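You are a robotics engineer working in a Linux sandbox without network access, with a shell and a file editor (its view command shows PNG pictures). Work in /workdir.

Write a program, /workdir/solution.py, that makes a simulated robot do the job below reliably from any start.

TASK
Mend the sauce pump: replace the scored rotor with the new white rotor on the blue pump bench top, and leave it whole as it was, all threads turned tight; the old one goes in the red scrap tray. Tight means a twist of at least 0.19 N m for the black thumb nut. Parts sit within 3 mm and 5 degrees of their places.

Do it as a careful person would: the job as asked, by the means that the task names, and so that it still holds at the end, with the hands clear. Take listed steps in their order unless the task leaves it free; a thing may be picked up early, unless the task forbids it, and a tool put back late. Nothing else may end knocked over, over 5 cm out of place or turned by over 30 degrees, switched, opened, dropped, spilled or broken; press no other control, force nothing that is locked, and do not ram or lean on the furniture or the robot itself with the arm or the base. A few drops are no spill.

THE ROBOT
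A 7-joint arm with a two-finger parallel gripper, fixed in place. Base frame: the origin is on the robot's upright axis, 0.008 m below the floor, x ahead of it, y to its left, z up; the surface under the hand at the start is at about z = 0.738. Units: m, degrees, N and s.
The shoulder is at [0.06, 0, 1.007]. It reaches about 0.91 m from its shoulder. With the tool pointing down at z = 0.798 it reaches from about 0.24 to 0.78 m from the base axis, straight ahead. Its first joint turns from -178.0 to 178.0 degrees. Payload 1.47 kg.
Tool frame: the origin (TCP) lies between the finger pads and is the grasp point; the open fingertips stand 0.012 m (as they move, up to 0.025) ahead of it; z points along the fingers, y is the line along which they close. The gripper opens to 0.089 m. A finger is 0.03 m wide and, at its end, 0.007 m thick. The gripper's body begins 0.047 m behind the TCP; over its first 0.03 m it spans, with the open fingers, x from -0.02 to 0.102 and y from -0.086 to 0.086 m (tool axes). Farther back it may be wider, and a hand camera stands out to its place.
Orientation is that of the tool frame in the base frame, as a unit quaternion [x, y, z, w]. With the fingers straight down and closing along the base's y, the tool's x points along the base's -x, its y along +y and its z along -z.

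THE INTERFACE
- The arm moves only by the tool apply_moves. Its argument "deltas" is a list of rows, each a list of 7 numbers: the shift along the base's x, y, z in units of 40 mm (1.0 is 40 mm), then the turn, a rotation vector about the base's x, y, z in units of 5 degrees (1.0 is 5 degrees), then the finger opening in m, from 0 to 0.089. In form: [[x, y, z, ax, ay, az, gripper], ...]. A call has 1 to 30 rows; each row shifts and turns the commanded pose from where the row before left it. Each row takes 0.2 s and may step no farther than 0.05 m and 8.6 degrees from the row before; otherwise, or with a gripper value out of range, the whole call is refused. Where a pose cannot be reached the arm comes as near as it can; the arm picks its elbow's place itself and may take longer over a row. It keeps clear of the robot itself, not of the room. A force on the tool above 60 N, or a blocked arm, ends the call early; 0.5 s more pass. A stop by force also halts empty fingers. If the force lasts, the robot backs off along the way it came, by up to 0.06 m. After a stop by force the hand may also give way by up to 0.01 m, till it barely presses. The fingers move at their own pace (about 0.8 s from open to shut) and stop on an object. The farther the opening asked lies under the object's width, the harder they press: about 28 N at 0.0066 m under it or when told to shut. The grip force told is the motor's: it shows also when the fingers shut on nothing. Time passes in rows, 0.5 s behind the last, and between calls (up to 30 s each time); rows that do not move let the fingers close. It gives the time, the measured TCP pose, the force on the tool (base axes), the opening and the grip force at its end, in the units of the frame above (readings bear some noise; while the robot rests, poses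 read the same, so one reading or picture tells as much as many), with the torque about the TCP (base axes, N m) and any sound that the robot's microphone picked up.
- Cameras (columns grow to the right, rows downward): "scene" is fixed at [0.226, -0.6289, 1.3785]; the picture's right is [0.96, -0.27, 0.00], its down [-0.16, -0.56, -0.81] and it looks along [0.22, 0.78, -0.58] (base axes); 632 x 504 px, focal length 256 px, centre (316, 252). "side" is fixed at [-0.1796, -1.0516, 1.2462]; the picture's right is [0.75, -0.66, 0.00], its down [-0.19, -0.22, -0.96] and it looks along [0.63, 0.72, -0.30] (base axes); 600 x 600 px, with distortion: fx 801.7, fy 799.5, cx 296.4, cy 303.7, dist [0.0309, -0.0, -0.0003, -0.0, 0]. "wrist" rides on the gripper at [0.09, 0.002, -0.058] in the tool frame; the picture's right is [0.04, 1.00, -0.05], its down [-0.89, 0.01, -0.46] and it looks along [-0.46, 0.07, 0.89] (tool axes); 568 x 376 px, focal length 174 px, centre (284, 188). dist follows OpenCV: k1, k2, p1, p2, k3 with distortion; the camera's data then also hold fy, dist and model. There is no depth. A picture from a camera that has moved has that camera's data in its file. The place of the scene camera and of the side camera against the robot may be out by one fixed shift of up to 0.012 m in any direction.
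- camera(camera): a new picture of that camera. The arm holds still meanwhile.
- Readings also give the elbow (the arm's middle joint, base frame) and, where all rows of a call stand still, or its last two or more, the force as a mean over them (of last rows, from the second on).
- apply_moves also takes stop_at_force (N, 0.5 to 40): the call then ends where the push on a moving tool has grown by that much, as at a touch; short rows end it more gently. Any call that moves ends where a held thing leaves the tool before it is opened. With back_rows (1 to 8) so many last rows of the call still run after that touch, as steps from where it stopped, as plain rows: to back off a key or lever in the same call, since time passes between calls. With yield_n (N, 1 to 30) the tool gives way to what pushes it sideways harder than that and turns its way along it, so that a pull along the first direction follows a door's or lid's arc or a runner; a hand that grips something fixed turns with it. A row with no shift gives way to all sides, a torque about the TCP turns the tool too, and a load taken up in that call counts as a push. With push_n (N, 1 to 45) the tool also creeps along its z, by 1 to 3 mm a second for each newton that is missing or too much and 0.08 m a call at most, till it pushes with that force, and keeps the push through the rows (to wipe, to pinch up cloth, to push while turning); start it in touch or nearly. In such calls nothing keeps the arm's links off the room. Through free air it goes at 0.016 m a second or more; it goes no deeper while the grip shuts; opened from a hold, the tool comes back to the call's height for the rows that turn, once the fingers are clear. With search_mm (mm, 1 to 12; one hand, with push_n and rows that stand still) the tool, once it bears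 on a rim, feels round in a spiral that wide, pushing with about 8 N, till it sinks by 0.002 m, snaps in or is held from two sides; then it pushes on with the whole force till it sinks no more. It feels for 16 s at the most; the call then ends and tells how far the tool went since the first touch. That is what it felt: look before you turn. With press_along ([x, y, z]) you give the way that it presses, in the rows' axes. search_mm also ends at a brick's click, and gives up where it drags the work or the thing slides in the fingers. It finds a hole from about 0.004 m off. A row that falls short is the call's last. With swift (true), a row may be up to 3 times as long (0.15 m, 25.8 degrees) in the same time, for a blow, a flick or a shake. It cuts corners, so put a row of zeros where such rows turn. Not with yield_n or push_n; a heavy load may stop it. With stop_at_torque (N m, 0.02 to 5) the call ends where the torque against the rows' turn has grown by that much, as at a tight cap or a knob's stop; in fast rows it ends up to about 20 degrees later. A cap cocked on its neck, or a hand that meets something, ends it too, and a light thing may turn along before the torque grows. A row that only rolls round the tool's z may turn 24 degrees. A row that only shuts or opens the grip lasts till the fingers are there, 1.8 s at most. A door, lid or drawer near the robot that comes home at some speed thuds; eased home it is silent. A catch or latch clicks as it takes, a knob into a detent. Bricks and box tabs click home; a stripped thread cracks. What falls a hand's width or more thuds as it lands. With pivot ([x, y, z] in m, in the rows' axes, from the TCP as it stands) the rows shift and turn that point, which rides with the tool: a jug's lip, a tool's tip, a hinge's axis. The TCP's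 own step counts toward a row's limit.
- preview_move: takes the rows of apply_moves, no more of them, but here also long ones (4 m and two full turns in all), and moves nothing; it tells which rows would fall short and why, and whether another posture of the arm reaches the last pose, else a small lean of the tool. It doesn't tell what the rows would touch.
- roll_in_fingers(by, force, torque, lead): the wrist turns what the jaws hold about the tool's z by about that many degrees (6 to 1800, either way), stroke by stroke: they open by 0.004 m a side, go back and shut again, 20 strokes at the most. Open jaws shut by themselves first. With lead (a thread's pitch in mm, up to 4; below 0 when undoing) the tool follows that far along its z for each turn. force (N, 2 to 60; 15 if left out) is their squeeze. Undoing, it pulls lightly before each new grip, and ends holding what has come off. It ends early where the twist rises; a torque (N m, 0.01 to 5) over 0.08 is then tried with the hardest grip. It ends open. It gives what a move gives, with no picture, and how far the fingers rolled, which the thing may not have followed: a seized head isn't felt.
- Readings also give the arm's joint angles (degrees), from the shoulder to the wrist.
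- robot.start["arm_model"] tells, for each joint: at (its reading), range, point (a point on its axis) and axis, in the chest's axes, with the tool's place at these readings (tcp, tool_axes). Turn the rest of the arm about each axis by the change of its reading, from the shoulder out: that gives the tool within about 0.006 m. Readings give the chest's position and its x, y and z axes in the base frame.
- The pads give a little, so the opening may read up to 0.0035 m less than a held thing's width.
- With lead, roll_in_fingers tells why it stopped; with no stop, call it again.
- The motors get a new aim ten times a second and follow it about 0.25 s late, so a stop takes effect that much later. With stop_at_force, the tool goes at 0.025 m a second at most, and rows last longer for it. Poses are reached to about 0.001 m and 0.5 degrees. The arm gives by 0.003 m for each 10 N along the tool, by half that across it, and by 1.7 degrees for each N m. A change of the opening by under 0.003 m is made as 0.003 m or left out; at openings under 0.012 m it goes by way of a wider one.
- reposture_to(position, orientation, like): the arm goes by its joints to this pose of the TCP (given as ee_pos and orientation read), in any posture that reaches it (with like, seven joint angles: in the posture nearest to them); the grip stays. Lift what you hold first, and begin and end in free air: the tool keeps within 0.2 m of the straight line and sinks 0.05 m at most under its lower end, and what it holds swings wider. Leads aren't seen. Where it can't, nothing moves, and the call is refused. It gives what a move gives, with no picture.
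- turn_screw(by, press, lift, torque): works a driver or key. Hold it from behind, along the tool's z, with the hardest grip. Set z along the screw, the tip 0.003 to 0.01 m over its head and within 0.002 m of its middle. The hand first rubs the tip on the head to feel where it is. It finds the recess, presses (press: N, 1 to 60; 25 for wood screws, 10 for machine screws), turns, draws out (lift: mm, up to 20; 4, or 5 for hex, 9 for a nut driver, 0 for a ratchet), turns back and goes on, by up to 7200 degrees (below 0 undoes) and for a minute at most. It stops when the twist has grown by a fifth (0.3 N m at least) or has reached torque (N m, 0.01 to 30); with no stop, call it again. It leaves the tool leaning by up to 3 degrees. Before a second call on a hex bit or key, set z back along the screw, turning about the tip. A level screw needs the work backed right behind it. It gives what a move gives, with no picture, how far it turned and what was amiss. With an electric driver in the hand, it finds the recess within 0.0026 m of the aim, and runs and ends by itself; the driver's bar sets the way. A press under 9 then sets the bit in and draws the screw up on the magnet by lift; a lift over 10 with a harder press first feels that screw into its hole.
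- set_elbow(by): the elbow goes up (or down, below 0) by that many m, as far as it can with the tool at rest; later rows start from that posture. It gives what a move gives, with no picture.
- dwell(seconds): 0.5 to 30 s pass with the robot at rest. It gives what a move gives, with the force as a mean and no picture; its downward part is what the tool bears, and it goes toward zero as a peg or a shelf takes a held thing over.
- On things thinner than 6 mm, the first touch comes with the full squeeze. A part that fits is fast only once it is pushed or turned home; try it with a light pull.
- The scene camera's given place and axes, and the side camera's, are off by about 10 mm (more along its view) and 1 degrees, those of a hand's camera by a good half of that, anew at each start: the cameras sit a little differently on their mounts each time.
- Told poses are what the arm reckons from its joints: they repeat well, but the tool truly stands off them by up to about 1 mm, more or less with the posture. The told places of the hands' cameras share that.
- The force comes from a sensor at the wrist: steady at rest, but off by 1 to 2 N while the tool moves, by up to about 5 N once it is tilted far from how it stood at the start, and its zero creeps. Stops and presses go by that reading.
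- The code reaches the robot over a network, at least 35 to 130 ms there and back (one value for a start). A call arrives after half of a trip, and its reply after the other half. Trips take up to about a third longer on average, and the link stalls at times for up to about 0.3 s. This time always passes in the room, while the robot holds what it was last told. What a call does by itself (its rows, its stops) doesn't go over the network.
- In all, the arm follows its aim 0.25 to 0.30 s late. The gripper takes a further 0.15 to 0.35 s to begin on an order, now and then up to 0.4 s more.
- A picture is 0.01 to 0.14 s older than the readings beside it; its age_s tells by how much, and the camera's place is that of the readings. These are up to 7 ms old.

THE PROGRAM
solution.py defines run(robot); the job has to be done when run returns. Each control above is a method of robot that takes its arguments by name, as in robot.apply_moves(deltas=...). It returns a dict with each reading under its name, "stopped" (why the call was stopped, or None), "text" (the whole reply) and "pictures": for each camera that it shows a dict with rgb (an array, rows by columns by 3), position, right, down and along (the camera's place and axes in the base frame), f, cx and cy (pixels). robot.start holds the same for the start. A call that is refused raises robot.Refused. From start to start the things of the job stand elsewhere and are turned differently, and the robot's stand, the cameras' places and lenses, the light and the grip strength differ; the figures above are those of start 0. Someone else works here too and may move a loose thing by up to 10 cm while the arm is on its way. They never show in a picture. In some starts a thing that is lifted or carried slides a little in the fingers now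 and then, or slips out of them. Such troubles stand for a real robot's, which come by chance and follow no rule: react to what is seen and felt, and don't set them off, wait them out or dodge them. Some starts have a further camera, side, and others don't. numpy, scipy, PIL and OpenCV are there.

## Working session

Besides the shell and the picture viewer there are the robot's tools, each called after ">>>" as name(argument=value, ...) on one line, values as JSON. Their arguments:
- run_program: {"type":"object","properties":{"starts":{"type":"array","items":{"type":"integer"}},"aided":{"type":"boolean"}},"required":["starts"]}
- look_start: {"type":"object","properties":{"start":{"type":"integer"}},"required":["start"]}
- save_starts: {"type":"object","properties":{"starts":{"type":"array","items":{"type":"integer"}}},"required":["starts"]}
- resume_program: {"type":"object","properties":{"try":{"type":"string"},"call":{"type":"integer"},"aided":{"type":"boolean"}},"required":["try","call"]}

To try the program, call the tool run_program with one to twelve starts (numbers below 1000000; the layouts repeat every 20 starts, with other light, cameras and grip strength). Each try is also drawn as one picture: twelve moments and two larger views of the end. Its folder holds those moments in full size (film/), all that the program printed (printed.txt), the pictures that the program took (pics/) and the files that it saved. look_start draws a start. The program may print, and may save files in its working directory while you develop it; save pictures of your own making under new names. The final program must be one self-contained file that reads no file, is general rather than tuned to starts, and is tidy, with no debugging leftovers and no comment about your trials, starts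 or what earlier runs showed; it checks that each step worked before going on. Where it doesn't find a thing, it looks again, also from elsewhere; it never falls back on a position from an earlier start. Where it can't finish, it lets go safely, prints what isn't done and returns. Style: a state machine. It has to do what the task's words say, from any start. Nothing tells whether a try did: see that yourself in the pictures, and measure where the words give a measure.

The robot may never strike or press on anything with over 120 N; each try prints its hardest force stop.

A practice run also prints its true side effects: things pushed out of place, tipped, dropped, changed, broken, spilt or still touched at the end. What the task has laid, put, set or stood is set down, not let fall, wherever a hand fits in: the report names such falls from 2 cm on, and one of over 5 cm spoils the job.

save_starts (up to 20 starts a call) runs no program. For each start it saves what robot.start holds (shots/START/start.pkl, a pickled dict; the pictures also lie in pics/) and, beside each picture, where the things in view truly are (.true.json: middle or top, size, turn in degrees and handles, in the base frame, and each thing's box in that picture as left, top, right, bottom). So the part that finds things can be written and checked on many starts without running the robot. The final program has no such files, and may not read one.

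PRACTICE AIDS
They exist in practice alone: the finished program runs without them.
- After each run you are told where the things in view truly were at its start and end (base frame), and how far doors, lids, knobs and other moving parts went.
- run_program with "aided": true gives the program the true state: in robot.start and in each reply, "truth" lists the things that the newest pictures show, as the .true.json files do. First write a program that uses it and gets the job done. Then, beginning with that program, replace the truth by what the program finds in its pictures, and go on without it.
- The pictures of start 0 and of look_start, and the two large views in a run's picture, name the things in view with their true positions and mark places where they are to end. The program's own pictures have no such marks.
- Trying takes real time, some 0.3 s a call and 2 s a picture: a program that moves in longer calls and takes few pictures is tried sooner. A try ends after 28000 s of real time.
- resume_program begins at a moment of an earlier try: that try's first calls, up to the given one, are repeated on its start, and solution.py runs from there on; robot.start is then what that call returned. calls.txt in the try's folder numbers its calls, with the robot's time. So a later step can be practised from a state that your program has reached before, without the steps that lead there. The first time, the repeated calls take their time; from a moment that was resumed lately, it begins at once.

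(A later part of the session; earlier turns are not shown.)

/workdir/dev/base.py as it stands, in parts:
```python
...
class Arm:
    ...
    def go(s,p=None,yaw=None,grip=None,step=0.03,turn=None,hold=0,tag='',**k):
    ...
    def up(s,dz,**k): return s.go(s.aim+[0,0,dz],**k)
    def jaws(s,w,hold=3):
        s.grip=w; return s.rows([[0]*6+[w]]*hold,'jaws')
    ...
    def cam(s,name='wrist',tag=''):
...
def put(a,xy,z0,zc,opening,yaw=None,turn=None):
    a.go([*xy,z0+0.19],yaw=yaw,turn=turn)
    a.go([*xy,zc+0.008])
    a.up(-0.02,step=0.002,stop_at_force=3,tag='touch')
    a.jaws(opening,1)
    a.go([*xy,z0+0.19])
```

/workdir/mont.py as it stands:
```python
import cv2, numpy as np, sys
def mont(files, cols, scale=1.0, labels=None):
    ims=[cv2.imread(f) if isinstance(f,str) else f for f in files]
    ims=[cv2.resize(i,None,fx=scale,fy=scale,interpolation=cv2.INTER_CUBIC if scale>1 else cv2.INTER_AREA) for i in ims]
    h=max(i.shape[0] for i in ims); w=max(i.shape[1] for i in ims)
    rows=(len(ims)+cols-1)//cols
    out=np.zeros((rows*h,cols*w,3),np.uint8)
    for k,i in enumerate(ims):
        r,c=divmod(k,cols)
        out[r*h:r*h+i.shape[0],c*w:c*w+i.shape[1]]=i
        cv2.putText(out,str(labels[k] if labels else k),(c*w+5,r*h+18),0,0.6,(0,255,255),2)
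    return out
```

>>> run_program(starts=[0], aided=true)

```text
start 0: the program ran to its end; ended at 263 s after 138 calls; force stops 0; side effects: none; picture: runs/007_start0/film.png
truly, at the start (base frame, m): white rotor middle [0.569, -0.164, 0.753], turned 20.0 degrees; pump cover middle [0.691, -0.149, 0.845], turned -93.0 degrees; black thumb nut middle [0.696, -0.065, 0.849], turned 20.0 degrees; black thumb nut middle [0.687, -0.233, 0.849], turned 127.0 degrees; scrap tray top [0.564, -0.389, 0.742], turned 124.0 degrees; red scrap tray middle [0.564, -0.389, 0.753], turned 124.0 degrees
truly, at the end (base frame, m): white rotor middle [0.692, -0.126, 0.819], turned -3.0 degrees; white rotor middle [0.569, -0.164, 0.753], turned 20.0 degrees; pump cover middle [0.621, 0.13, 0.748], turned 177.0 degrees; red rotor cap middle [0.692, -0.126, 0.842], turned -93.0 degrees; red rotor cap middle [0.69, -0.172, 0.842], turned -93.0 degrees; black thumb nut middle [0.66, 0.03, 0.747], turned -30.0 degrees; black thumb nut middle [0.581, 0.029, 0.747], turned 170.0 degrees; scored rotor middle [0.69, -0.172, 0.819], turned -93.0 degrees; scrap tray top [0.564, -0.389, 0.742], turned 124.0 degrees; red scrap tray middle [0.564, -0.389, 0.753], turned 124.0 degrees; leaflet middle [0.932, -0.144, 0.871], turned -111.0 degrees
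 [-0.2 -0.3  0.6] T [0.03, -0.02, -0.01] op 55.3/0 yaw -93.0 tilt -0.0,-0.2 J7 -85 
cam wrist c rotor [0.569,-0.164,0.753] y20 t0; cover [0.691,-0.149,0.845] y-93 t0; nut [0.66,0.03,0.747] y-30 t0; nut [0.581,0.029,0.747] y170 t0
>> 243 go  [ 690.5 -148.5  866.9] F [ 0.1 -0.5  0.6] T [0.07, 0.02, 0.01] op 55.3/0 yaw -93.1 tilt 0.0,0.3 J7 -83 
>> 244 jaws [ 690.6 -148.9  867. ] F [-0.  -0.6  0.7] T [0.35, 0.25, 0.02] op 34.8/28 yaw -93.2 tilt 0.1,0.2 J7 -83 
>> 247 go  [ 691.1 -149.3  892. ] F [-0.1 -0.4 -5.3] T [0.05, 0.01, -0.01] op 34.8/28 yaw -93.1 tilt -0.1,-0.2 J7 -84 
cam wrist d rotor [0.569,-0.164,0.753] y20 t0; cover [0.691,-0.15,0.87] y-93 t0; nut [0.66,0.03,0.747] y-30 t0; nut [0.581,0.029,0.747] y170 t0
>> 249 go  [ 690.9 -149.2  932.1] F [-0.3 -0.4 -5.1] T [0.05, -0.03, 0.0] op 34.8/28 yaw -93.1 tilt -0.1,-0.2 J7 -85 
cam wrist e rotor [0.569,-0.164,0.753] y20 t0; cover [0.691,-0.149,0.91] y-93 t0; nut [0.66,0.03,0.747] y-30 t0; nut [0.581,0.029,0.747] y170 t0
>> 252 go  [619.9 129.9 928.8] F [ 0.  -0.6 -5.2] T [0.08, 0.01, 0.0] op 34.8/29 yaw 177.1 tilt -0.2,-0.1 J7 27 
>> 254 go  [620.9 129.7 780.3] F [ 0.3 -0.4 -4.6] T [0.06, 0.01, -0.01] op 34.8/27 yaw 177.1 tilt -0.1,0.0 J7 32 
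>> 256 go touch [620.4 129.8 770.6] F [-0.1 -0.4 -4.8] T [0.05, -0.03, 0.0] op 34.8/28 yaw 177.1 tilt 0.2,-0.1 J7 33 stopped in row 8: the force on the tool changed by as much as was asked; the commanded pose now lies on the row's line, as far along as the tool got
>> 257 jaws [620.4 129.8 770.8] F [-0.2 -0.6 -1. ] T [0.08, -0.01, 0.0] op 54.9/0 yaw 177.1 tilt -0.2,0.1 J7 32 
>> 259 go  [619.  129.9 928.2] F [ 0.  -0.5  0.4] T [0.06, 0.01, 0.01] op 54.9/0 yaw 177.1 tilt -0.2,0.1 J7 26 
>> 262 go  [ 691.6 -229.2  929.5] F [ 0.2 -0.3  0.7] T [0.04, 0.02, 0.0] op 88.8/0 yaw -93.3 tilt -0.2,0.3 J7 -94 
cam wrist f rotor [0.692,-0.126,0.819] y-3 t0; rotor [0.569,-0.164,0.753] y20 t0; cover [0.621,0.13,0.748] y177 t0; cap [0.692,-0.126,0.842] y-93 t0; cap [0.69,-0.172,0.842] y-93 t0; nut [0.66,0.03,0.747] y-30 t0; nut [0.581,0.029,0.747] y170 t0; rotor [0.69,-0.172,0.819] y-93 t0
>> 263 go  [ 691.  -229.4  880.6] F [-0.1 -0.3  0.9] T [0.03, -0.02, 0.0] op 88.8/1 yaw -93.3 tilt -0.1,-0.1 J7 -93 
cam wrist g rotor [0.692,-0.126,0.819] y-3 t0; rotor [0.569,-0.164,0.753] y20 t0; cover [0.621,0.13,0.748] y177 t0; cap [0.692,-0.126,0.842] y-93 t0; cap [0.69,-0.172,0.842] y-93 t0; nut [0.66,0.03,0.747] y-30 t0; nut [0.581,0.029,0.747] y170 t0; rotor [0.69,-0.172,0.819] y-93 t0
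```

```bash
cd /workdir; R=$(ls -d runs/* | tail -1); echo $R; cut -c1-170 $R/printed.txt | sed -n '1,14p;40,58p'; echo ...;  cut -c1-250 $R/printed.txt | tail -20; tail -1 $R/calls.txt
```

```text
runs/007_start0
>> 3 go  [ 690.5 -148.9 1000.2] F [0.3 0.1 0. ] T [-0.02, 0.06, 0.01] op 88.8/0 yaw 86.9 tilt 0.1,0.1 J7 83 
>> 5 go  [ 686.6 -233.2  927.8] F [-0.1  0.2 -0.2] T [-0.02, -0.01, -0.01] op 45.2/0 yaw 30.1 tilt -0.2,0.2 J7 130 
>> 7 go  [ 686.5 -233.5  867.1] F [-0.1 -0.1  0.3] T [0.0, -0.01, 0.0] op 45.2/0 yaw 30.3 tilt -0.2,0.2 J7 130 
>> 9 jaws [ 686.2 -233.3  867.1] F [-0.8  0.6  0.3] T [0.01, 0.06, 0.02] op 29.6/28 yaw 30.3 tilt -0.1,0.2 J7 130 
>> 10 go  [ 686.2 -233.2  867.1] F [ 1.4 -0.5 -2.3] T [0.22, -0.06, -0.02] op 29.6/28 yaw 30.3 tilt -0.1,0.2 J7 130 
>> 14 roll 280 [ 686.4 -233.1  868.1] F [-1.2  1.1 -1.4] T [0.23, -0.02, 0.03] op 29.6/28 yaw -49.2 tilt 0.0,0.1 J7 -133 
>> 16 jaws [ 686.4 -233.2  868.1] F [ 0.1  0.2 -0.8] T [0.0, 0.05, 0.0] op 39.6/0 yaw -49.2 tilt 0.0,0.1 J7 -133 
>> 19 roll -283 [ 686.7 -232.9  867.9] F [ 0.1  0.2 -0.2] T [-0.03, 0.03, 0.01] op 39.6/0 yaw 27.5 tilt 0.4,-0.0 J7 132 
>> 20 go  [ 686.8 -233.   868.1] F [ 0.1  0.2 -0.1] T [-0.05, 0.02, 0.01] op 39.6/0 yaw 27.5 tilt 0.4,-0.0 J7 132 
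>> 22 jaws [ 687.1 -233.   868.4] F [-0.3  0.2 -0. ] T [-0.02, 0.02, -0.02] op 29.6/28 yaw 27.1 tilt -0.2,0.2 J7 133 
>> 23 go  [ 687.  -233.   868.4] F [ 0.7 -0.3 -2.1] T [-0.02, 0.0, -0.01] op 29.6/28 yaw 27.1 tilt -0.2,0.2 J7 133 
>> 27 roll 283 [ 686.9 -233.6  869.1] F [-2.4  0.2 -1.6] T [0.07, -0.56, 0.03] op 29.6/28 yaw -49.9 tilt -0.3,-0.0 J7 -133 
>> 29 jaws [ 686.9 -233.6  869.6] F [-0.4 -0.1 -1.1] T [0.0, 0.0, 0.01] op 40.4/0 yaw -49.9 tilt -0.3,-0.0 J7 -133 
>> 33 roll -283 [ 687.1 -233.6  869.1] F [-0.1  0.1  0. ] T [-0.02, -0.03, 0.0] op 40.4/0 yaw 27.5 tilt 0.0,-0.1 J7 133 
>> 80 jaws [ 687.7 -232.4  872.9] F [ 0.5 -0.6  0.2] T [0.0, -0.02, 0.01] op 29.3/28 yaw 27.1 tilt 0.2,-0.2 J7 133 
>> 80 go  [ 687.7 -232.4  872.9] F [ 0.8 -1.1  0.3] T [-0.01, -0.04, -0.01] op 29.3/28 yaw 27.1 tilt 0.1,-0.3 J7 133 
>> 84 roll 283 [ 687.3 -233.8  873.8] F [ 2.4 -3.3 -0.3] T [0.16, 0.04, 0.01] op 29.3/28 yaw -49.4 tilt 0.4,-0.0 J7 -134 
>> 85 go pull [ 687.3 -233.8  873.8] F [-0.4 -1.8  0.1] T [-0.01, 0.03, 0.02] op 29.3/28 yaw -49.3 tilt 0.5,0.0 J7 -134 stopped in row 4: the force on the tool changed by
>> 86 go  [ 687.4 -233.9  873.8] F [-0.1 -4.4 -0.7] T [0.0, -0.34, 0.02] op 29.3/28 yaw -49.8 tilt 0.2,0.2 J7 -134 
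>> 88 jaws [ 687.4 -234.   873.9] F [-0.2 -0.5 -0. ] T [0.01, 0.01, 0.01] op 40.4/0 yaw -49.8 tilt 0.2,0.2 J7 -134 
>> 92 roll -284 [ 686.8 -230.8  874.1] F [-0.1 -0.2  0. ] T [0.01, 0.01, 0.0] op 40.4/0 yaw 26.3 tilt 0.1,-0.4 J7 133 
>> 92 go  [ 686.6 -232.   873.5] F [-0.1 -0.1  0. ] T [0.01, -0.01, -0.01] op 40.4/0 yaw 26.3 tilt -0.3,-0.2 J7 132 
>> 94 jaws [ 686.9 -232.9  873.3] F [ 1.1 -1.3 -0. ] T [-0.02, -0.04, -0.02] op 30.0/28 yaw 26.2 tilt -0.3,-0.3 J7 132 
>> 95 go  [ 686.9 -232.9  873.3] F [ 0.1 -2.4 -0.5] T [-0.03, -0.08, -0.02] op 30.0/28 yaw 26.2 tilt -0.3,-0.3 J7 132 
>> 98 roll 282 [ 686.9 -233.   875. ] F [-1.9 -2.2  0.2] T [-0.03, 0.05, 0.0] op 29.6/28 yaw -51.1 tilt 0.2,-0.4 J7 -132 
>> 100 go pull [ 686.8 -231.7  881.5] F [-0.4 -0.3 -0.3] T [0.03, -0.05, 0.01] op 29.6/28 yaw -51.0 tilt 0.2,-0.2 J7 -132 
>> 101 go  [ 686.9 -231.9  931. ] F [-0.2  0.  -0.9] T [-0.01, -0.03, 0.0] op 29.6/28 yaw -51.1 tilt 0.2,-0.2 J7 -134 
>> 105 go  [579.1  30.2 928.2] F [-0.2 -0.2 -0.2] T [0.02, -0.03, 0.0] op 29.6/28 yaw 174.6 tilt 0.1,0.2 J7 16 
>> 107 go  [580.4  30.4 774. ] F [-0.3  0.  -0.1] T [0.0, -0.05, 0.01] op 29.6/28 yaw 174.6 tilt -0.1,-0.3 J7 25 
>> 109 go touch [580.8  30.1 765.7] F [-0.1  0.1  0.1] T [-0.01, -0.01, 0.0] op 29.6/28 yaw 174.6 tilt -0.1,-0.3 J7 26 stopped in row 7: the force on the tool changed by 
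>> 110 jaws [580.9  30.1 765.7] F [-0.   0.1 -0.1] T [-0.01, 0.0, 0.0] op 49.7/0 yaw 174.6 tilt -0.1,-0.3 J7 26 
>> 112 go  [579.4  30.1 927.4] F [-0.2 -0.2 -0.2] T [0.03, -0.02, 0.01] op 49.7/0 yaw 174.6 tilt 0.0,0.3 J7 16 
>> 116 go  [696.1 -64.4 927. ] F [-0.2  0.  -0.1] T [-0.02, -0.02, -0.01] op 44.5/0 yaw 50.1 tilt -0.2,-0.2 J7 128 
...
>> 235 go touch [659.5  30.1 766.9] F [-0.4 -0.4  1. ] T [0.05, 0.0, 0.0] op 29.3/28 yaw -166.4 tilt -0.1,-0.0 J7 7 stopped in row 6: the force on the tool changed by as much as was asked; the commanded pose now lies on the row's line, as far along a
>> 237 jaws [659.5  30.1 766.8] F [-0.1 -0.4  0.7] T [0.04, 0.0, 0.0] op 50.1/0 yaw -166.4 tilt -0.1,-0.0 J7 7 
>> 238 go  [659.8  30.2 929.2] F [ 0.1 -0.6  0.2] T [0.08, 0.03, 0.0] op 50.1/0 yaw -166.4 tilt 0.4,-0.1 J7 1 
>> 241 go  [ 690.8 -148.7  930. ] F [-0.2 -0.3  0.6] T [0.03, -0.02, -0.01] op 55.3/0 yaw -93.0 tilt -0.0,-0.2 J7 -85 
cam wrist c rotor [0.569,-0.164,0.753] y20 t0; cover [0.691,-0.149,0.845] y-93 t0; nut [0.66,0.03,0.747] y-30 t0; nut [0.581,0.029,0.747] y170 t0
>> 243 go  [ 690.5 -148.5  866.9] F [ 0.1 -0.5  0.6] T [0.07, 0.02, 0.01] op 55.3/0 yaw -93.1 tilt 0.0,0.3 J7 -83 
>> 244 jaws [ 690.6 -148.9  867. ] F [-0.  -0.6  0.7] T [0.35, 0.25, 0.02] op 34.8/28 yaw -93.2 tilt 0.1,0.2 J7 -83 
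>> 247 go  [ 691.1 -149.3  892. ] F [-0.1 -0.4 -5.3] T [0.05, 0.01, -0.01] op 34.8/28 yaw -93.1 tilt -0.1,-0.2 J7 -84 
cam wrist d rotor [0.569,-0.164,0.753] y20 t0; cover [0.691,-0.15,0.87] y-93 t0; nut [0.66,0.03,0.747] y-30 t0; nut [0.581,0.029,0.747] y170 t0
>> 249 go  [ 690.9 -149.2  932.1] F [-0.3 -0.4 -5.1] T [0.05, -0.03, 0.0] op 34.8/28 yaw -93.1 tilt -0.1,-0.2 J7 -85 
cam wrist e rotor [0.569,-0.164,0.753] y20 t0; cover [0.691,-0.149,0.91] y-93 t0; nut [0.66,0.03,0.747] y-30 t0; nut [0.581,0.029,0.747] y170 t0
>> 252 go  [619.9 129.9 928.8] F [ 0.  -0.6 -5.2] T [0.08, 0.01, 0.0] op 34.8/29 yaw 177.1 tilt -0.2,-0.1 J7 27 
>> 254 go  [620.9 129.7 780.3] F [ 0.3 -0.4 -4.6] T [0.06, 0.01, -0.01] op 34.8/27 yaw 177.1 tilt -0.1,0.0 J7 32 
>> 256 go touch [620.4 129.8 770.6] F [-0.1 -0.4 -4.8] T [0.05, -0.03, 0.0] op 34.8/28 yaw 177.1 tilt 0.2,-0.1 J7 33 stopped in row 8: the force on the tool changed by as much as was asked; the commanded pose now lies on the row's line, as far along 
>> 257 jaws [620.4 129.8 770.8] F [-0.2 -0.6 -1. ] T [0.08, -0.01, 0.0] op 54.9/0 yaw 177.1 tilt -0.2,0.1 J7 32 
>> 259 go  [619.  129.9 928.2] F [ 0.  -0.5  0.4] T [0.06, 0.01, 0.01] op 54.9/0 yaw 177.1 tilt -0.2,0.1 J7 26 
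>> 262 go  [ 691.6 -229.2  929.5] F [ 0.2 -0.3  0.7] T [0.04, 0.02, 0.0] op 88.8/0 yaw -93.3 tilt -0.2,0.3 J7 -94 
cam wrist f rotor [0.692,-0.126,0.819] y-3 t0; rotor [0.569,-0.164,0.753] y20 t0; cover [0.621,0.13,0.748] y177 t0; cap [0.692,-0.126,0.842] y-93 t0; cap [0.69,-0.172,0.842] y-93 t0; nut [0.66,0.03,0.747] y-30 t0; nut [0.581,0.029,0.747] y170 t0; rot
>> 263 go  [ 691.  -229.4  880.6] F [-0.1 -0.3  0.9] T [0.03, -0.02, 0.0] op 88.8/1 yaw -93.3 tilt -0.1,-0.1 J7 -93 
cam wrist g rotor [0.692,-0.126,0.819] y-3 t0; rotor [0.569,-0.164,0.753] y20 t0; cover [0.621,0.13,0.748] y177 t0; cap [0.692,-0.126,0.842] y-93 t0; cap [0.69,-0.172,0.842] y-93 t0; nut [0.66,0.03,0.747] y-30 t0; nut [0.581,0.029,0.747] y170 t0; rot
138 262.9 s camera
```

```bash
cd /workdir; cat > dev/e6.py <<'E'
def run(robot):
    a=Arm(robot); z0=0.738
    c=np.array([0.691,-0.149,0.845]); s=np.array([0.6898,-0.172,0])
    a.go([s[0],s[1],0.90],grip=0.045)
    a.go([s[0],s[1],z0+0.1238],step=0.01)
    a.cam(tag='a')
    a.jaws(0)
    a.cam(tag='b')
    for k in range(12):
        a.up(0.002,hold=2)
    a.cam(tag='c')
    a.up(0.03)
    a.cam(tag='d')
    put(a,[0.54,0.03],z0,z0+0.027,0.05)
    a.cam(tag='e')
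    a.go([s[0],s[1]-0.085,0.92],yaw=-93,grip=0.089)
    a.go([s[0],s[1]-0.085,0.885])
    a.cam(tag='f')
    a.go([s[0],s[1],0.90],grip=0.039)
    a.go([s[0],s[1],z0+0.124])
    a.up(-0.018,step=0.002,stop_at_force=4)
    a.cam(tag='g')
    a.jaws(0)
    for k in range(4): a.up(0.003,hold=2)
    a.up(0.03,step=0.005,hold=2)
    a.cam(tag='h')
    a.up(0.04,hold=2)
    put(a,[0.564,-0.389],z0,z0+0.045,0.045)
    a.cam(tag='i')
    a.go([s[0],s[1]-0.085,0.92],yaw=-93,grip=0.089)
    a.go([s[0],s[1]-0.085,0.885])
    a.cam(tag='j')
    a.go([s[0],s[1],0.885])
    a.cam(tag='k')
E
cat dev/base.py dev/e6.py > solution.py
```

```text
(no output)
```

>>> resume_program(try="007_start0", call=138, aided=true)

```text
start 0: the program ran to its end; ended at 328 s after 53 calls; force stops 0; side effects: none; picture: runs/008_start0/film.png
truly, at the start (base frame, m): white rotor middle [0.569, -0.164, 0.753], turned 20.0 degrees; pump cover middle [0.691, -0.149, 0.845], turned -93.0 degrees; black thumb nut middle [0.696, -0.065, 0.849], turned 20.0 degrees; black thumb nut middle [0.687, -0.233, 0.849], turned 127.0 degrees; scrap tray top [0.564, -0.389, 0.742], turned 124.0 degrees; red scrap tray middle [0.564, -0.389, 0.753], turned 124.0 degrees
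truly, at the end (base frame, m): white rotor middle [0.692, -0.126, 0.819], turned -3.0 degrees; white rotor middle [0.569, -0.164, 0.753], turned 20.0 degrees; pump cover middle [0.621, 0.13, 0.748], turned 177.0 degrees; red rotor cap middle [0.664, -0.126, 0.847], turned -140.0 degrees; red rotor cap middle [0.541, 0.03, 0.745], turned -93.0 degrees; black thumb nut middle [0.66, 0.03, 0.747], turned -30.0 degrees; black thumb nut middle [0.595, 0.027, 0.747], turned 166.0 degrees; scored rotor middle [0.564, -0.39, 0.757], turned -93.0 degrees; scrap tray top [0.564, -0.389, 0.742], turned 124.0 degrees; leaflet middle [0.932, -0.144, 0.871], turned -111.0 degrees; red scrap tray middle [0.564, -0.389, 0.753], turned 124.0 degrees
.8 tilt -0.2,-0.5 J7 -86 
>> 310 go  [ 689.3 -172.3  844.9] F [  2.9  -0.4 -16.9] T [-0.31, -0.14, -0.04] op 28.9/28 yaw -92.9 tilt -0.2,-0.6 J7 -86 
>> 311 go  [ 689.3 -172.2  845.2] F [  5.   -0.6 -21.1] T [-0.29, -0.24, -0.09] op 28.9/28 yaw -92.9 tilt -0.2,-0.5 J7 -86 
>> 314 go  [ 690.  -172.4  885.8] F [-0.3 -0.5  0.1] T [0.07, -0.07, 0.0] op 28.9/28 yaw -92.8 tilt 0.0,0.0 J7 -87 heard: pop
cam wrist h rotor [0.692,-0.126,0.819] y-3 t0; rotor [0.569,-0.164,0.753] y20 t0; cover [0.621,0.13,0.748] y177 t0; cap [0.664,-0.126,0.847] y-140 t87; nut [0.66,0.03,0.747] y-30 t0; nut [0.595,0.027,0.747] y166 t0; rotor [0.69,-0.172,0.861] y-93 t1
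>> 315 go  [ 689.7 -171.6  925.2] F [-0.2 -0.6  0.1] T [0.09, -0.02, -0.01] op 28.9/28 yaw -92.9 tilt -0.2,0.2 J7 -88 
>> 318 go  [ 564.2 -388.5  928. ] F [ 0.3 -0.2 -0.2] T [0.04, 0.03, 0.01] op 28.9/27 yaw -92.8 tilt -0.2,0.2 J7 -111 
>> 319 go  [ 564.  -389.8  791.4] F [-0.4 -0.6  0. ] T [0.07, -0.05, 0.02] op 28.9/28 yaw -92.9 tilt -0.2,0.0 J7 -107 
>> 321 go touch [ 564.1 -389.5  782.4] F [-0.1 -0.6  0.9] T [0.1, -0.02, 0.0] op 28.9/28 yaw -92.9 tilt -0.2,0.1 J7 -107 stopped in row 8: the force on the tool changed by as much as was asked; the commanded pose now lies on the row's line, as far along as the tool got
>> 322 jaws [ 564.  -389.5  782.4] F [-0.2 -0.6  0.6] T [0.07, -0.01, 0.0] op 44.9/0 yaw -92.9 tilt -0.2,0.1 J7 -107 
>> 324 go  [ 563.2 -388.   928.3] F [-0.2 -0.4  0. ] T [0.07, -0.03, 0.0] op 44.9/0 yaw -92.9 tilt 0.3,-0.0 J7 -111 
cam wrist i rotor [0.569,-0.164,0.753] y20 t0; cover [0.621,0.13,0.748] y177 t0; nut [0.66,0.03,0.747] y-30 t0; nut [0.595,0.027,0.747] y166 t0; rotor [0.564,-0.39,0.757] y-93 t0
>> 326 go  [ 690.1 -257.1  919.6] F [ 0.1 -0.8  0.6] T [0.1, 0.01, 0.01] op 88.8/0 yaw -93.0 tilt -0.0,-0.3 J7 -98 
>> 327 go  [ 689.8 -256.4  885.4] F [-0.4 -0.6  0.8] T [0.08, -0.05, 0.0] op 88.8/0 yaw -92.9 tilt 0.1,-0.2 J7 -96 
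cam wrist j rotor [0.692,-0.126,0.819] y-3 t0; rotor [0.569,-0.164,0.753] y20 t0; cover [0.621,0.13,0.748] y177 t0; nut [0.66,0.03,0.747] y-30 t0; nut [0.595,0.027,0.747] y166 t0; rotor [0.564,-0.39,0.757] y-93 t0
>> 328 go  [ 689.7 -172.6  884.6] F [ 0.  -0.6  0.1] T [0.07, 0.0, 0.0] op 88.8/0 yaw -93.0 tilt 0.2,-0.0 J7 -87 
cam wrist k rotor [0.692,-0.126,0.819] y-3 t0; rotor [0.569,-0.164,0.753] y20 t0; cover [0.621,0.13,0.748] y177 t0; cap [0.664,-0.126,0.847] y-140 t87; nut [0.66,0.03,0.747] y-30 t0; nut [0.595,0.027,0.747] y166 t0; rotor [0.564,-0.39,0.757] y-93 t0
```

```bash
cd /workdir; R=$(ls -d runs/* | tail -1); echo $R; grep '^>>' $R/printed.txt | cut -c1-150;  tail -1 $R/calls.txt; cat > pk.py <<'E'
import sys,pickle,cv2
from mont import *
R=sys.argv[1]; tags=sys.argv[2].split(','); cols=int(sys.argv[3]); sc=float(sys.argv[4]); box=[int(v) for v in sys.argv[5].split(',')] if len(sys.argv)>5 else [0,0,2000,2000]
cv2.imwrite('v/a.png',mont([pickle.load(open(f'{R}/p_{t}.pkl','rb'))['rgb'][box[1]:box[3],box[0]:box[2],::-1].copy() for t in tags],cols,sc,tags))
E
python3 pk.py $R b,c,d,f,g,h,i,j,k 3 1.7 150,40,420,340
```

```text
runs/008_start0
>> 266 go  [ 689.9 -171.8  900.7] F [ 0.  -0.7  0.5] T [0.1, -0.01, -0.01] op 44.9/0 yaw -93.2 tilt -0.0,-0.2 J7 -87 
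>> 267 go  [ 690.1 -171.8  862.1] F [ 0.  -0.3  0.8] T [0.03, 0.01, 0.01] op 44.9/0 yaw -93.2 tilt -0.0,-0.2 J7 -86 
>> 269 jaws [ 690.  -171.7  862.4] F [-0.6 -0.3  0.8] T [0.06, 0.03, 0.01] op 25.6/29 yaw -93.2 tilt -0.0,-0.2 J7 -86 
>> 270 go  [ 690.  -171.7  862.4] F [ 1.  -0.6 -3. ] T [0.03, -0.01, 0.01] op 25.6/28 yaw -93.2 tilt -0.0,-0.2 J7 -86 
>> 271 go  [ 690.  -171.7  862.4] F [ 1.8 -0.6 -8.3] T [0.03, 0.02, 0.02] op 25.6/28 yaw -93.2 tilt -0.1,-0.1 J7 -86 
>> 273 go  [ 689.9 -171.6  867.6] F [-0.2 -0.4 -0.2] T [0.08, -0.01, 0.01] op 25.6/27 yaw -93.2 tilt -0.0,-0.2 J7 -86 heard: pop
>> 275 go  [ 690.  -171.4  870.4] F [ 0.  -0.5  0.4] T [0.05, -0.01, 0.0] op 25.6/28 yaw -93.2 tilt -0.0,-0.2 J7 -86 
>> 277 go  [ 689.7 -171.7  872.3] F [ 0.  -0.4  0.4] T [0.07, 0.01, -0.01] op 25.6/28 yaw -93.2 tilt -0.0,-0.2 J7 -86 
>> 278 go  [ 689.7 -171.5  874.2] F [-0.1 -0.3  0.4] T [0.04, -0.01, 0.0] op 25.6/28 yaw -93.3 tilt 0.3,0.4 J7 -86 
>> 279 go  [ 689.5 -171.6  876.2] F [-0.1 -0.4  0.4] T [0.05, 0.01, 0.01] op 25.6/28 yaw -93.3 tilt -0.0,-0.2 J7 -86 
>> 280 go  [ 689.6 -171.4  878.1] F [-0.2 -0.4  0.3] T [0.06, -0.02, -0.01] op 25.6/28 yaw -93.3 tilt -0.0,-0.2 J7 -86 
>> 281 go  [ 689.5 -171.5  880. ] F [-0.2 -0.6  0.4] T [0.08, -0.02, 0.0] op 25.6/28 yaw -93.3 tilt -0.0,-0.2 J7 -86 
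>> 283 go  [ 690.5 -171.8  882.2] F [-0.1 -0.5  0.5] T [0.04, -0.01, 0.01] op 25.6/28 yaw -93.3 tilt 0.1,0.4 J7 -87 
>> 284 go  [ 690.1 -171.8  884.3] F [-0.2 -0.6  0.4] T [0.07, -0.01, 0.0] op 25.6/28 yaw -93.3 tilt -0.1,-0.1 J7 -86 
>> 285 go  [ 690.1 -172.1  886. ] F [-0.1 -0.4  0.4] T [0.07, -0.02, 0.01] op 25.6/28 yaw -93.3 tilt -0.1,-0.1 J7 -86 
>> 286 go  [ 689.5 -171.6  915.8] F [-0.1 -0.7  0.3] T [0.09, -0.01, -0.01] op 25.6/28 yaw -93.3 tilt -0.1,-0.1 J7 -87 
>> 288 go  [540.1  29.2 927.4] F [-0.5 -0.4  0.5] T [0.07, -0.06, 0.0] op 25.6/28 yaw -93.2 tilt -0.1,0.1 J7 -76 
>> 290 go  [540.6  31.2 773.5] F [-0.5 -0.6  0.5] T [0.08, -0.06, -0.01] op 25.6/28 yaw -93.2 tilt 0.1,0.1 J7 -60 
>> 292 go touch [540.9  30.5 766.1] F [-0.1 -0.6  1.1] T [0.06, 0.01, 0.0] op 25.6/28 yaw -93.2 tilt 0.1,0.1 J7 -59 stopped in row 6: the force on the
>> 294 jaws [540.9  30.5 766.1] F [-0.1 -0.6  0.5] T [0.07, -0.01, 0.0] op 50.4/0 yaw -93.2 tilt 0.1,0.1 J7 -59 
>> 295 go  [539.3  30.3 927.8] F [-0.3 -0.6  0.6] T [0.08, -0.04, 0.0] op 50.4/0 yaw -93.2 tilt 0.1,0.1 J7 -77 
>> 298 go  [ 688.9 -256.8  920.8] F [ 0.  -0.6  0.5] T [0.06, 0.0, 0.0] op 88.4/0 yaw -93.2 tilt 0.2,0.2 J7 -97 
>> 299 go  [ 689.3 -257.7  885.5] F [-0.3 -1.   0.6] T [0.1, -0.05, 0.0] op 88.4/0 yaw -93.2 tilt 0.1,0.1 J7 -96 
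>> 301 go  [ 689.2 -171.9  899.8] F [-0.5 -0.6  0.3] T [0.08, -0.07, 0.0] op 39.3/0 yaw -92.8 tilt -0.0,-0.3 J7 -87 
>> 302 go  [ 689.6 -172.1  861.4] F [-0.1 -0.6  0.5] T [0.08, 0.0, 0.0] op 39.3/0 yaw -92.8 tilt -0.0,-0.3 J7 -86 
>> 305 go  [ 689.6 -172.4  843.3] F [-0.3 -0.6  0.5] T [0.08, -0.03, 0.01] op 39.3/0 yaw -92.8 tilt 0.0,0.2 J7 -86 
>> 306 jaws [ 689.6 -172.4  843.5] F [-0.3 -0.6  0.6] T [0.08, -0.03, 0.01] op 28.9/28 yaw -92.8 tilt 0.1,0.2 J7 -86 
>> 308 go  [ 689.4 -172.1  844.3] F [ 1.  -0.5 -4.7] T [-0.11, -0.06, 0.0] op 28.9/28 yaw -92.8 tilt -0.0,-0.3 J7 -86 
>> 309 go  [ 689.4 -172.1  844.5] F [  1.8  -0.3 -10.8] T [-0.3, -0.06, 0.0] op 28.9/28 yaw -92.8 tilt -0.2,-0.5 J7 -86 
>> 310 go  [ 689.3 -172.3  844.9] F [  2.9  -0.4 -16.9] T [-0.31, -0.14, -0.04] op 28.9/28 yaw -92.9 tilt -0.2,-0.6 J7 -86 
>> 311 go  [ 689.3 -172.2  845.2] F [  5.   -0.6 -21.1] T [-0.29, -0.24, -0.09] op 28.9/28 yaw -92.9 tilt -0.2,-0.5 J7 -86 
>> 314 go  [ 690.  -172.4  885.8] F [-0.3 -0.5  0.1] T [0.07, -0.07, 0.0] op 28.9/28 yaw -92.8 tilt 0.0,0.0 J7 -87 heard: pop
>> 315 go  [ 689.7 -171.6  925.2] F [-0.2 -0.6  0.1] T [0.09, -0.02, -0.01] op 28.9/28 yaw -92.9 tilt -0.2,0.2 J7 -88 
>> 318 go  [ 564.2 -388.5  928. ] F [ 0.3 -0.2 -0.2] T [0.04, 0.03, 0.01] op 28.9/27 yaw -92.8 tilt -0.2,0.2 J7 -111 
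>> 319 go  [ 564.  -389.8  791.4] F [-0.4 -0.6  0. ] T [0.07, -0.05, 0.02] op 28.9/28 yaw -92.9 tilt -0.2,0.0 J7 -107 
>> 321 go touch [ 564.1 -389.5  782.4] F [-0.1 -0.6  0.9] T [0.1, -0.02, 0.0] op 28.9/28 yaw -92.9 tilt -0.2,0.1 J7 -107 stopped in row 8: the force o
>> 322 jaws [ 564.  -389.5  782.4] F [-0.2 -0.6  0.6] T [0.07, -0.01, 0.0] op 44.9/0 yaw -92.9 tilt -0.2,0.1 J7 -107 
>> 324 go  [ 563.2 -388.   928.3] F [-0.2 -0.4  0. ] T [0.07, -0.03, 0.0] op 44.9/0 yaw -92.9 tilt 0.3,-0.0 J7 -111 
>> 326 go  [ 690.1 -257.1  919.6] F [ 0.1 -0.8  0.6] T [0.1, 0.01, 0.01] op 88.8/0 yaw -93.0 tilt -0.0,-0.3 J7 -98 
>> 327 go  [ 689.8 -256.4  885.4] F [-0.4 -0.6  0.8] T [0.08, -0.05, 0.0] op 88.8/0 yaw -92.9 tilt 0.1,-0.2 J7 -96 
>> 328 go  [ 689.7 -172.6  884.6] F [ 0.  -0.6  0.1] T [0.07, 0.0, 0.0] op 88.8/0 yaw -93.0 tilt 0.2,-0.0 J7 -87 
191 328.4 s camera
```

View /workdir/v/a.png

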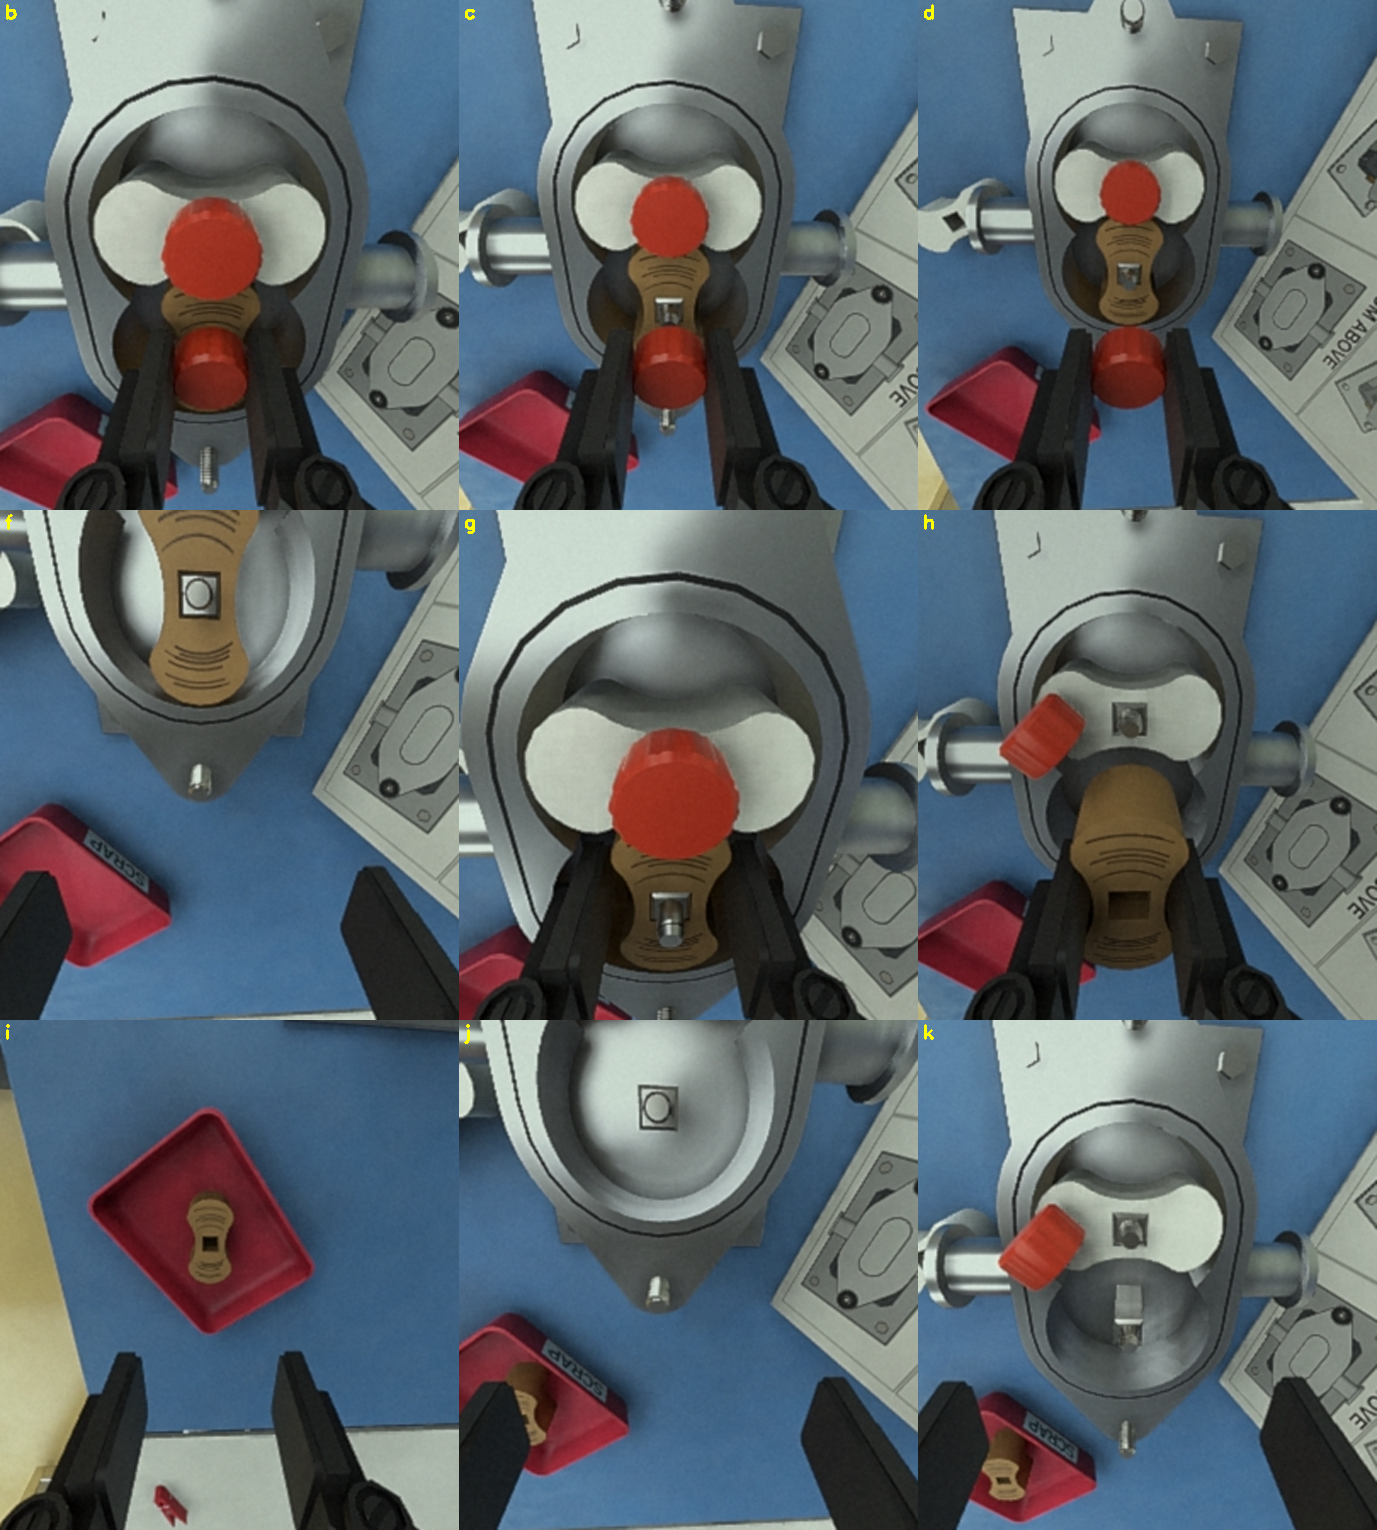

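```bash
cd /workdir; cat > dev/e7.py <<'E'
def run(robot):
    a=Arm(robot); z0=0.738
    c=np.array([0.691,-0.149,0.845]); s=np.array([0.6898,-0.172,0]); s2=np.array([0.6922,-0.126,0])
    a.quiet=True
    for p,spot in ((s,[0.50,0.03]),(s2,[0.50,0.11])):
        a.go([p[0],p[1],0.91],grip=0.045,yaw=-93)
        a.go([p[0],p[1],z0+0.1238],step=0.01)
        a.jaws(0)
        a.up(0.025,step=0.003); print(a.last['text'].split('\n')[-1],a.last.get('heard'))
        a.up(0.03)
        put(a,spot,z0,z0+0.027,0.04)
    a.go([s[0],s[1],0.90],grip=0.039)
    a.go([s[0],s[1],z0+0.124])
    a.up(-0.018,step=0.002,stop_at_force=4)
    a.jaws(0)
    a.quiet=False
    a.cam(tag='a')
    a.up(0.045,step=0.004,stop_at_force=6)
    a.quiet=True
    a.up(0.04)
    a.cam(tag='b')
    put(a,[0.564,-0.389],z0,z0+0.045,0.045)
    a.go([0.569,-0.164,0.9],yaw=-160,grip=0.05)
    a.go([0.569,-0.164,0.8])
    a.quiet=False
    a.go([0.569,-0.164,z0+0.04],stop_at_force=5)
    a.jaws(0)
    a.go([0.569,-0.164,0.92])
    a.go([s[0],s[1],0.92],yaw=-93)
    a.cam(tag='c')
    a.quiet=True
    for dx,dy,dyaw in [(0,0,0),(1,0,0),(-1,0,0),(0,1,0),(0,-1,0),(2,0,0),(0,-2,0),(0,2,0),(0,0,2),(0,0,-4),(3,0,0),(0,-3,0)]:
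        p=s+[dx/1e3,dy/1e3,0]
        a.go([p[0],p[1],0.892],yaw=-93+dyaw)
        p0=a.pos
        r=a.go([p[0],p[1],0.855],step=0.003,stop_at_force=6)
        print(dx,dy,dyaw,'start',((p0-s)*1e3).round(1)[:2],'end',((a.pos-s)*1e3).round(1),a.F,a.last['torque'],bool(r['stopped']),a.last['opening'])
        a.go([*a.aim[:2],0.892],step=0.005)
    a.quiet=False
    a.cam(tag='d')
E
cat dev/base.py dev/e7.py > solution.py
```

```text
(no output)
```

>>> resume_program(try="007_start0", call=138, aided=true)

```text
start 0: the program ran to its end; ended at 404 s after 78 calls; force stops 0; side effects: rotor new is still touched; picture: runs/009_start0/film.png
truly, at the start (base frame, m): white rotor middle [0.569, -0.164, 0.753], turned 20.0 degrees; pump cover middle [0.691, -0.149, 0.845], turned -93.0 degrees; black thumb nut middle [0.696, -0.065, 0.849], turned 20.0 degrees; black thumb nut middle [0.687, -0.233, 0.849], turned 127.0 degrees; scrap tray top [0.564, -0.389, 0.742], turned 124.0 degrees; red scrap tray middle [0.564, -0.389, 0.753], turned 124.0 degrees
truly, at the end (base frame, m): white rotor middle [0.692, -0.126, 0.819], turned -3.0 degrees; white rotor middle [0.69, -0.175, 0.867], turned 87.0 degrees; pump cover middle [0.621, 0.13, 0.748], turned 177.0 degrees; red rotor cap middle [0.5, 0.11, 0.745], turned -93.0 degrees; red rotor cap middle [0.499, 0.03, 0.745], turned -93.0 degrees; black thumb nut middle [0.66, 0.03, 0.747], turned -30.0 degrees; black thumb nut middle [0.581, 0.029, 0.747], turned 170.0 degrees; scored rotor middle [0.563, -0.389, 0.757], turned -93.0 degrees; scrap tray top [0.564, -0.389, 0.742], turned 124.0 degrees; leaflet middle [0.932, -0.144, 0.871], turned -111.0 degrees; red scrap tray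 middle [0.564, -0.389, 0.753], turned 124.0 degrees
.172,0.819] y-93 t0
>> 315 go  [ 689.3 -172.3  889.2] F [-0.1 -0.4  0.1] T [0.05, 0.0, 0.0] op 28.9/28 yaw -93.0 tilt 0.1,0.1 J7 -86 
>> 331 go  [ 569.2 -163.6  778.1] F [-0.3 -0.4  0.6] T [0.05, -0.04, -0.01] op 49.7/0 yaw -160.0 tilt -0.0,0.2 J7 -20 
>> 333 jaws [ 568.9 -163.9  778.1] F [-0.3 -0.6  0.6] T [0.08, -0.02, 0.0] op 28.9/27 yaw -160.0 tilt -0.0,0.2 J7 -20 
>> 334 go  [ 568.7 -163.7  920.6] F [-0.3 -0.6 -0.2] T [0.07, -0.03, 0.0] op 28.9/28 yaw -160.0 tilt 0.2,-0.3 J7 -28 
>> 337 go  [ 689.6 -172.2  920.5] F [-0.4 -0.4  0. ] T [0.06, -0.05, 0.0] op 28.9/28 yaw -92.9 tilt -0.1,-0.4 J7 -87 
cam wrist c rotor [0.692,-0.126,0.819] y-3 t0; rotor [0.689,-0.172,0.895] y87 t0; cover [0.621,0.13,0.748] y177 t0; cap [0.5,0.11,0.745] y-93 t0; cap [0.499,0.03,0.745] y-93 t0; nut [0.66,0.03,0.747] y-30 t0; nut [0.581,0.029,0.747] y170 t0; rotor [0.563,-0.389,0.757] y-93 t0
0 0 0 start [0.6 0. ] end [2.000e-01 0.000e+00 8.552e+02] [-0.4 -0.6  0.1] [0.07, -0.07, 0.0] False 0.0289
1 0 0 start [ 0.7 -0.4] end [6.000e-01 1.000e-01 8.725e+02] [-1.2 -0.6  0.4] [0.08, -0.03, -0.01] True 0.0289
-1 0 0 start [-0.5 -0.1] end [-4.000e-01 -1.000e-01  8.554e+02] [ 0.1 -0.7 -0.3] [0.08, -0.08, 0.01] False 0.0289
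0 1 0 start [0.3 0.8] end [-4.000e-01 -1.000e-01  8.541e+02] [-0.3 -3.   0.1] [0.02, -0.07, 0.01] False 0.0289
0 -1 0 start [ 0.1 -1.4] end [ 3.000e-01 -9.000e-01  8.549e+02] [-0.6 -0.7  0.1] [0.11, -0.08, 0.0] False 0.0289
2 0 0 start [ 1.9 -0.2] end [ 1.500e+00 -5.000e-01  8.732e+02] [-1.5 -0.6  0.6] [0.11, -0.07, 0.01] True 0.0289
0 -2 0 start [ 0.7 -2.7] end [ 3.000e-01 -9.000e-01  8.713e+02] [-1.3  0.1 -0.3] [0.14, -0.08, 0.0] True 0.0289
0 2 0 start [0.2 1. ] end [-1.000e-01  1.000e-01  8.545e+02] [-0.4 -3.5  0.9] [0.04, -0.07, 0.03] False 0.0289
0 0 2 start [ 0.4 -0.8] end [ 1.000e-01 -5.000e-01  8.716e+02] [-0.7 -0.4  0. ] [0.13, -0.05, 0.0] True 0.0289
0 0 -4 start [ 0.4 -0.2] end [ 0.000e+00 -4.000e-01  8.545e+02] [-0.7 -0.6  0.1] [0.07, -0.1, 0.0] False 0.0289
3 0 0 start [ 3.5 -0.1] end [ 2.000e+00 -2.000e-01  8.738e+02] [-1.6 -0.7  0.5] [0.12, -0.05, 0.01] True 0.0289
0 -3 0 start [ 0.2 -2.7] end [ 5.000e-01 -1.800e+00  8.729e+02] [-0.5  1.1  1.3] [0.21, -0.05, -0.01] True 0.0289
cam wrist d rotor [0.692,-0.126,0.819] y-3 t0; rotor [0.69,-0.175,0.867] y87 t0; cover [0.621,0.13,0.748] y177 t0; cap [0.5,0.11,0.745] y-93 t0; cap [0.499,0.03,0.745] y-93 t0; nut [0.66,0.03,0.747] y-30 t0; nut [0.581,0.029,0.747] y170 t0; rotor [0.563,-0.389,0.757] y-93 t0
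```

```bash
cd /workdir; R=$(ls -d runs/* | tail -1); echo $R; grep -v '^cam' $R/printed.txt | cut -c1-150;  tail -1 $R/calls.txt
```

```text
runs/009_start0
heard: pop pop
heard: pop pop
>> 315 go  [ 689.3 -172.3  889.2] F [-0.1 -0.4  0.1] T [0.05, 0.0, 0.0] op 28.9/28 yaw -93.0 tilt 0.1,0.1 J7 -86 
>> 331 go  [ 569.2 -163.6  778.1] F [-0.3 -0.4  0.6] T [0.05, -0.04, -0.01] op 49.7/0 yaw -160.0 tilt -0.0,0.2 J7 -20 
>> 333 jaws [ 568.9 -163.9  778.1] F [-0.3 -0.6  0.6] T [0.08, -0.02, 0.0] op 28.9/27 yaw -160.0 tilt -0.0,0.2 J7 -20 
>> 334 go  [ 568.7 -163.7  920.6] F [-0.3 -0.6 -0.2] T [0.07, -0.03, 0.0] op 28.9/28 yaw -160.0 tilt 0.2,-0.3 J7 -28 
>> 337 go  [ 689.6 -172.2  920.5] F [-0.4 -0.4  0. ] T [0.06, -0.05, 0.0] op 28.9/28 yaw -92.9 tilt -0.1,-0.4 J7 -87 
0 0 0 start [0.6 0. ] end [2.000e-01 0.000e+00 8.552e+02] [-0.4 -0.6  0.1] [0.07, -0.07, 0.0] False 0.0289
1 0 0 start [ 0.7 -0.4] end [6.000e-01 1.000e-01 8.725e+02] [-1.2 -0.6  0.4] [0.08, -0.03, -0.01] True 0.0289
-1 0 0 start [-0.5 -0.1] end [-4.000e-01 -1.000e-01  8.554e+02] [ 0.1 -0.7 -0.3] [0.08, -0.08, 0.01] False 0.0289
0 1 0 start [0.3 0.8] end [-4.000e-01 -1.000e-01  8.541e+02] [-0.3 -3.   0.1] [0.02, -0.07, 0.01] False 0.0289
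0 -1 0 start [ 0.1 -1.4] end [ 3.000e-01 -9.000e-01  8.549e+02] [-0.6 -0.7  0.1] [0.11, -0.08, 0.0] False 0.0289
2 0 0 start [ 1.9 -0.2] end [ 1.500e+00 -5.000e-01  8.732e+02] [-1.5 -0.6  0.6] [0.11, -0.07, 0.01] True 0.0289
0 -2 0 start [ 0.7 -2.7] end [ 3.000e-01 -9.000e-01  8.713e+02] [-1.3  0.1 -0.3] [0.14, -0.08, 0.0] True 0.0289
0 2 0 start [0.2 1. ] end [-1.000e-01  1.000e-01  8.545e+02] [-0.4 -3.5  0.9] [0.04, -0.07, 0.03] False 0.0289
0 0 2 start [ 0.4 -0.8] end [ 1.000e-01 -5.000e-01  8.716e+02] [-0.7 -0.4  0. ] [0.13, -0.05, 0.0] True 0.0289
0 0 -4 start [ 0.4 -0.2] end [ 0.000e+00 -4.000e-01  8.545e+02] [-0.7 -0.6  0.1] [0.07, -0.1, 0.0] False 0.0289
3 0 0 start [ 3.5 -0.1] end [ 2.000e+00 -2.000e-01  8.738e+02] [-1.6 -0.7  0.5] [0.12, -0.05, 0.01] True 0.0289
0 -3 0 start [ 0.2 -2.7] end [ 5.000e-01 -1.800e+00  8.729e+02] [-0.5  1.1  1.3] [0.21, -0.05, -0.01] True 0.0289
216 404.4 s camera
```

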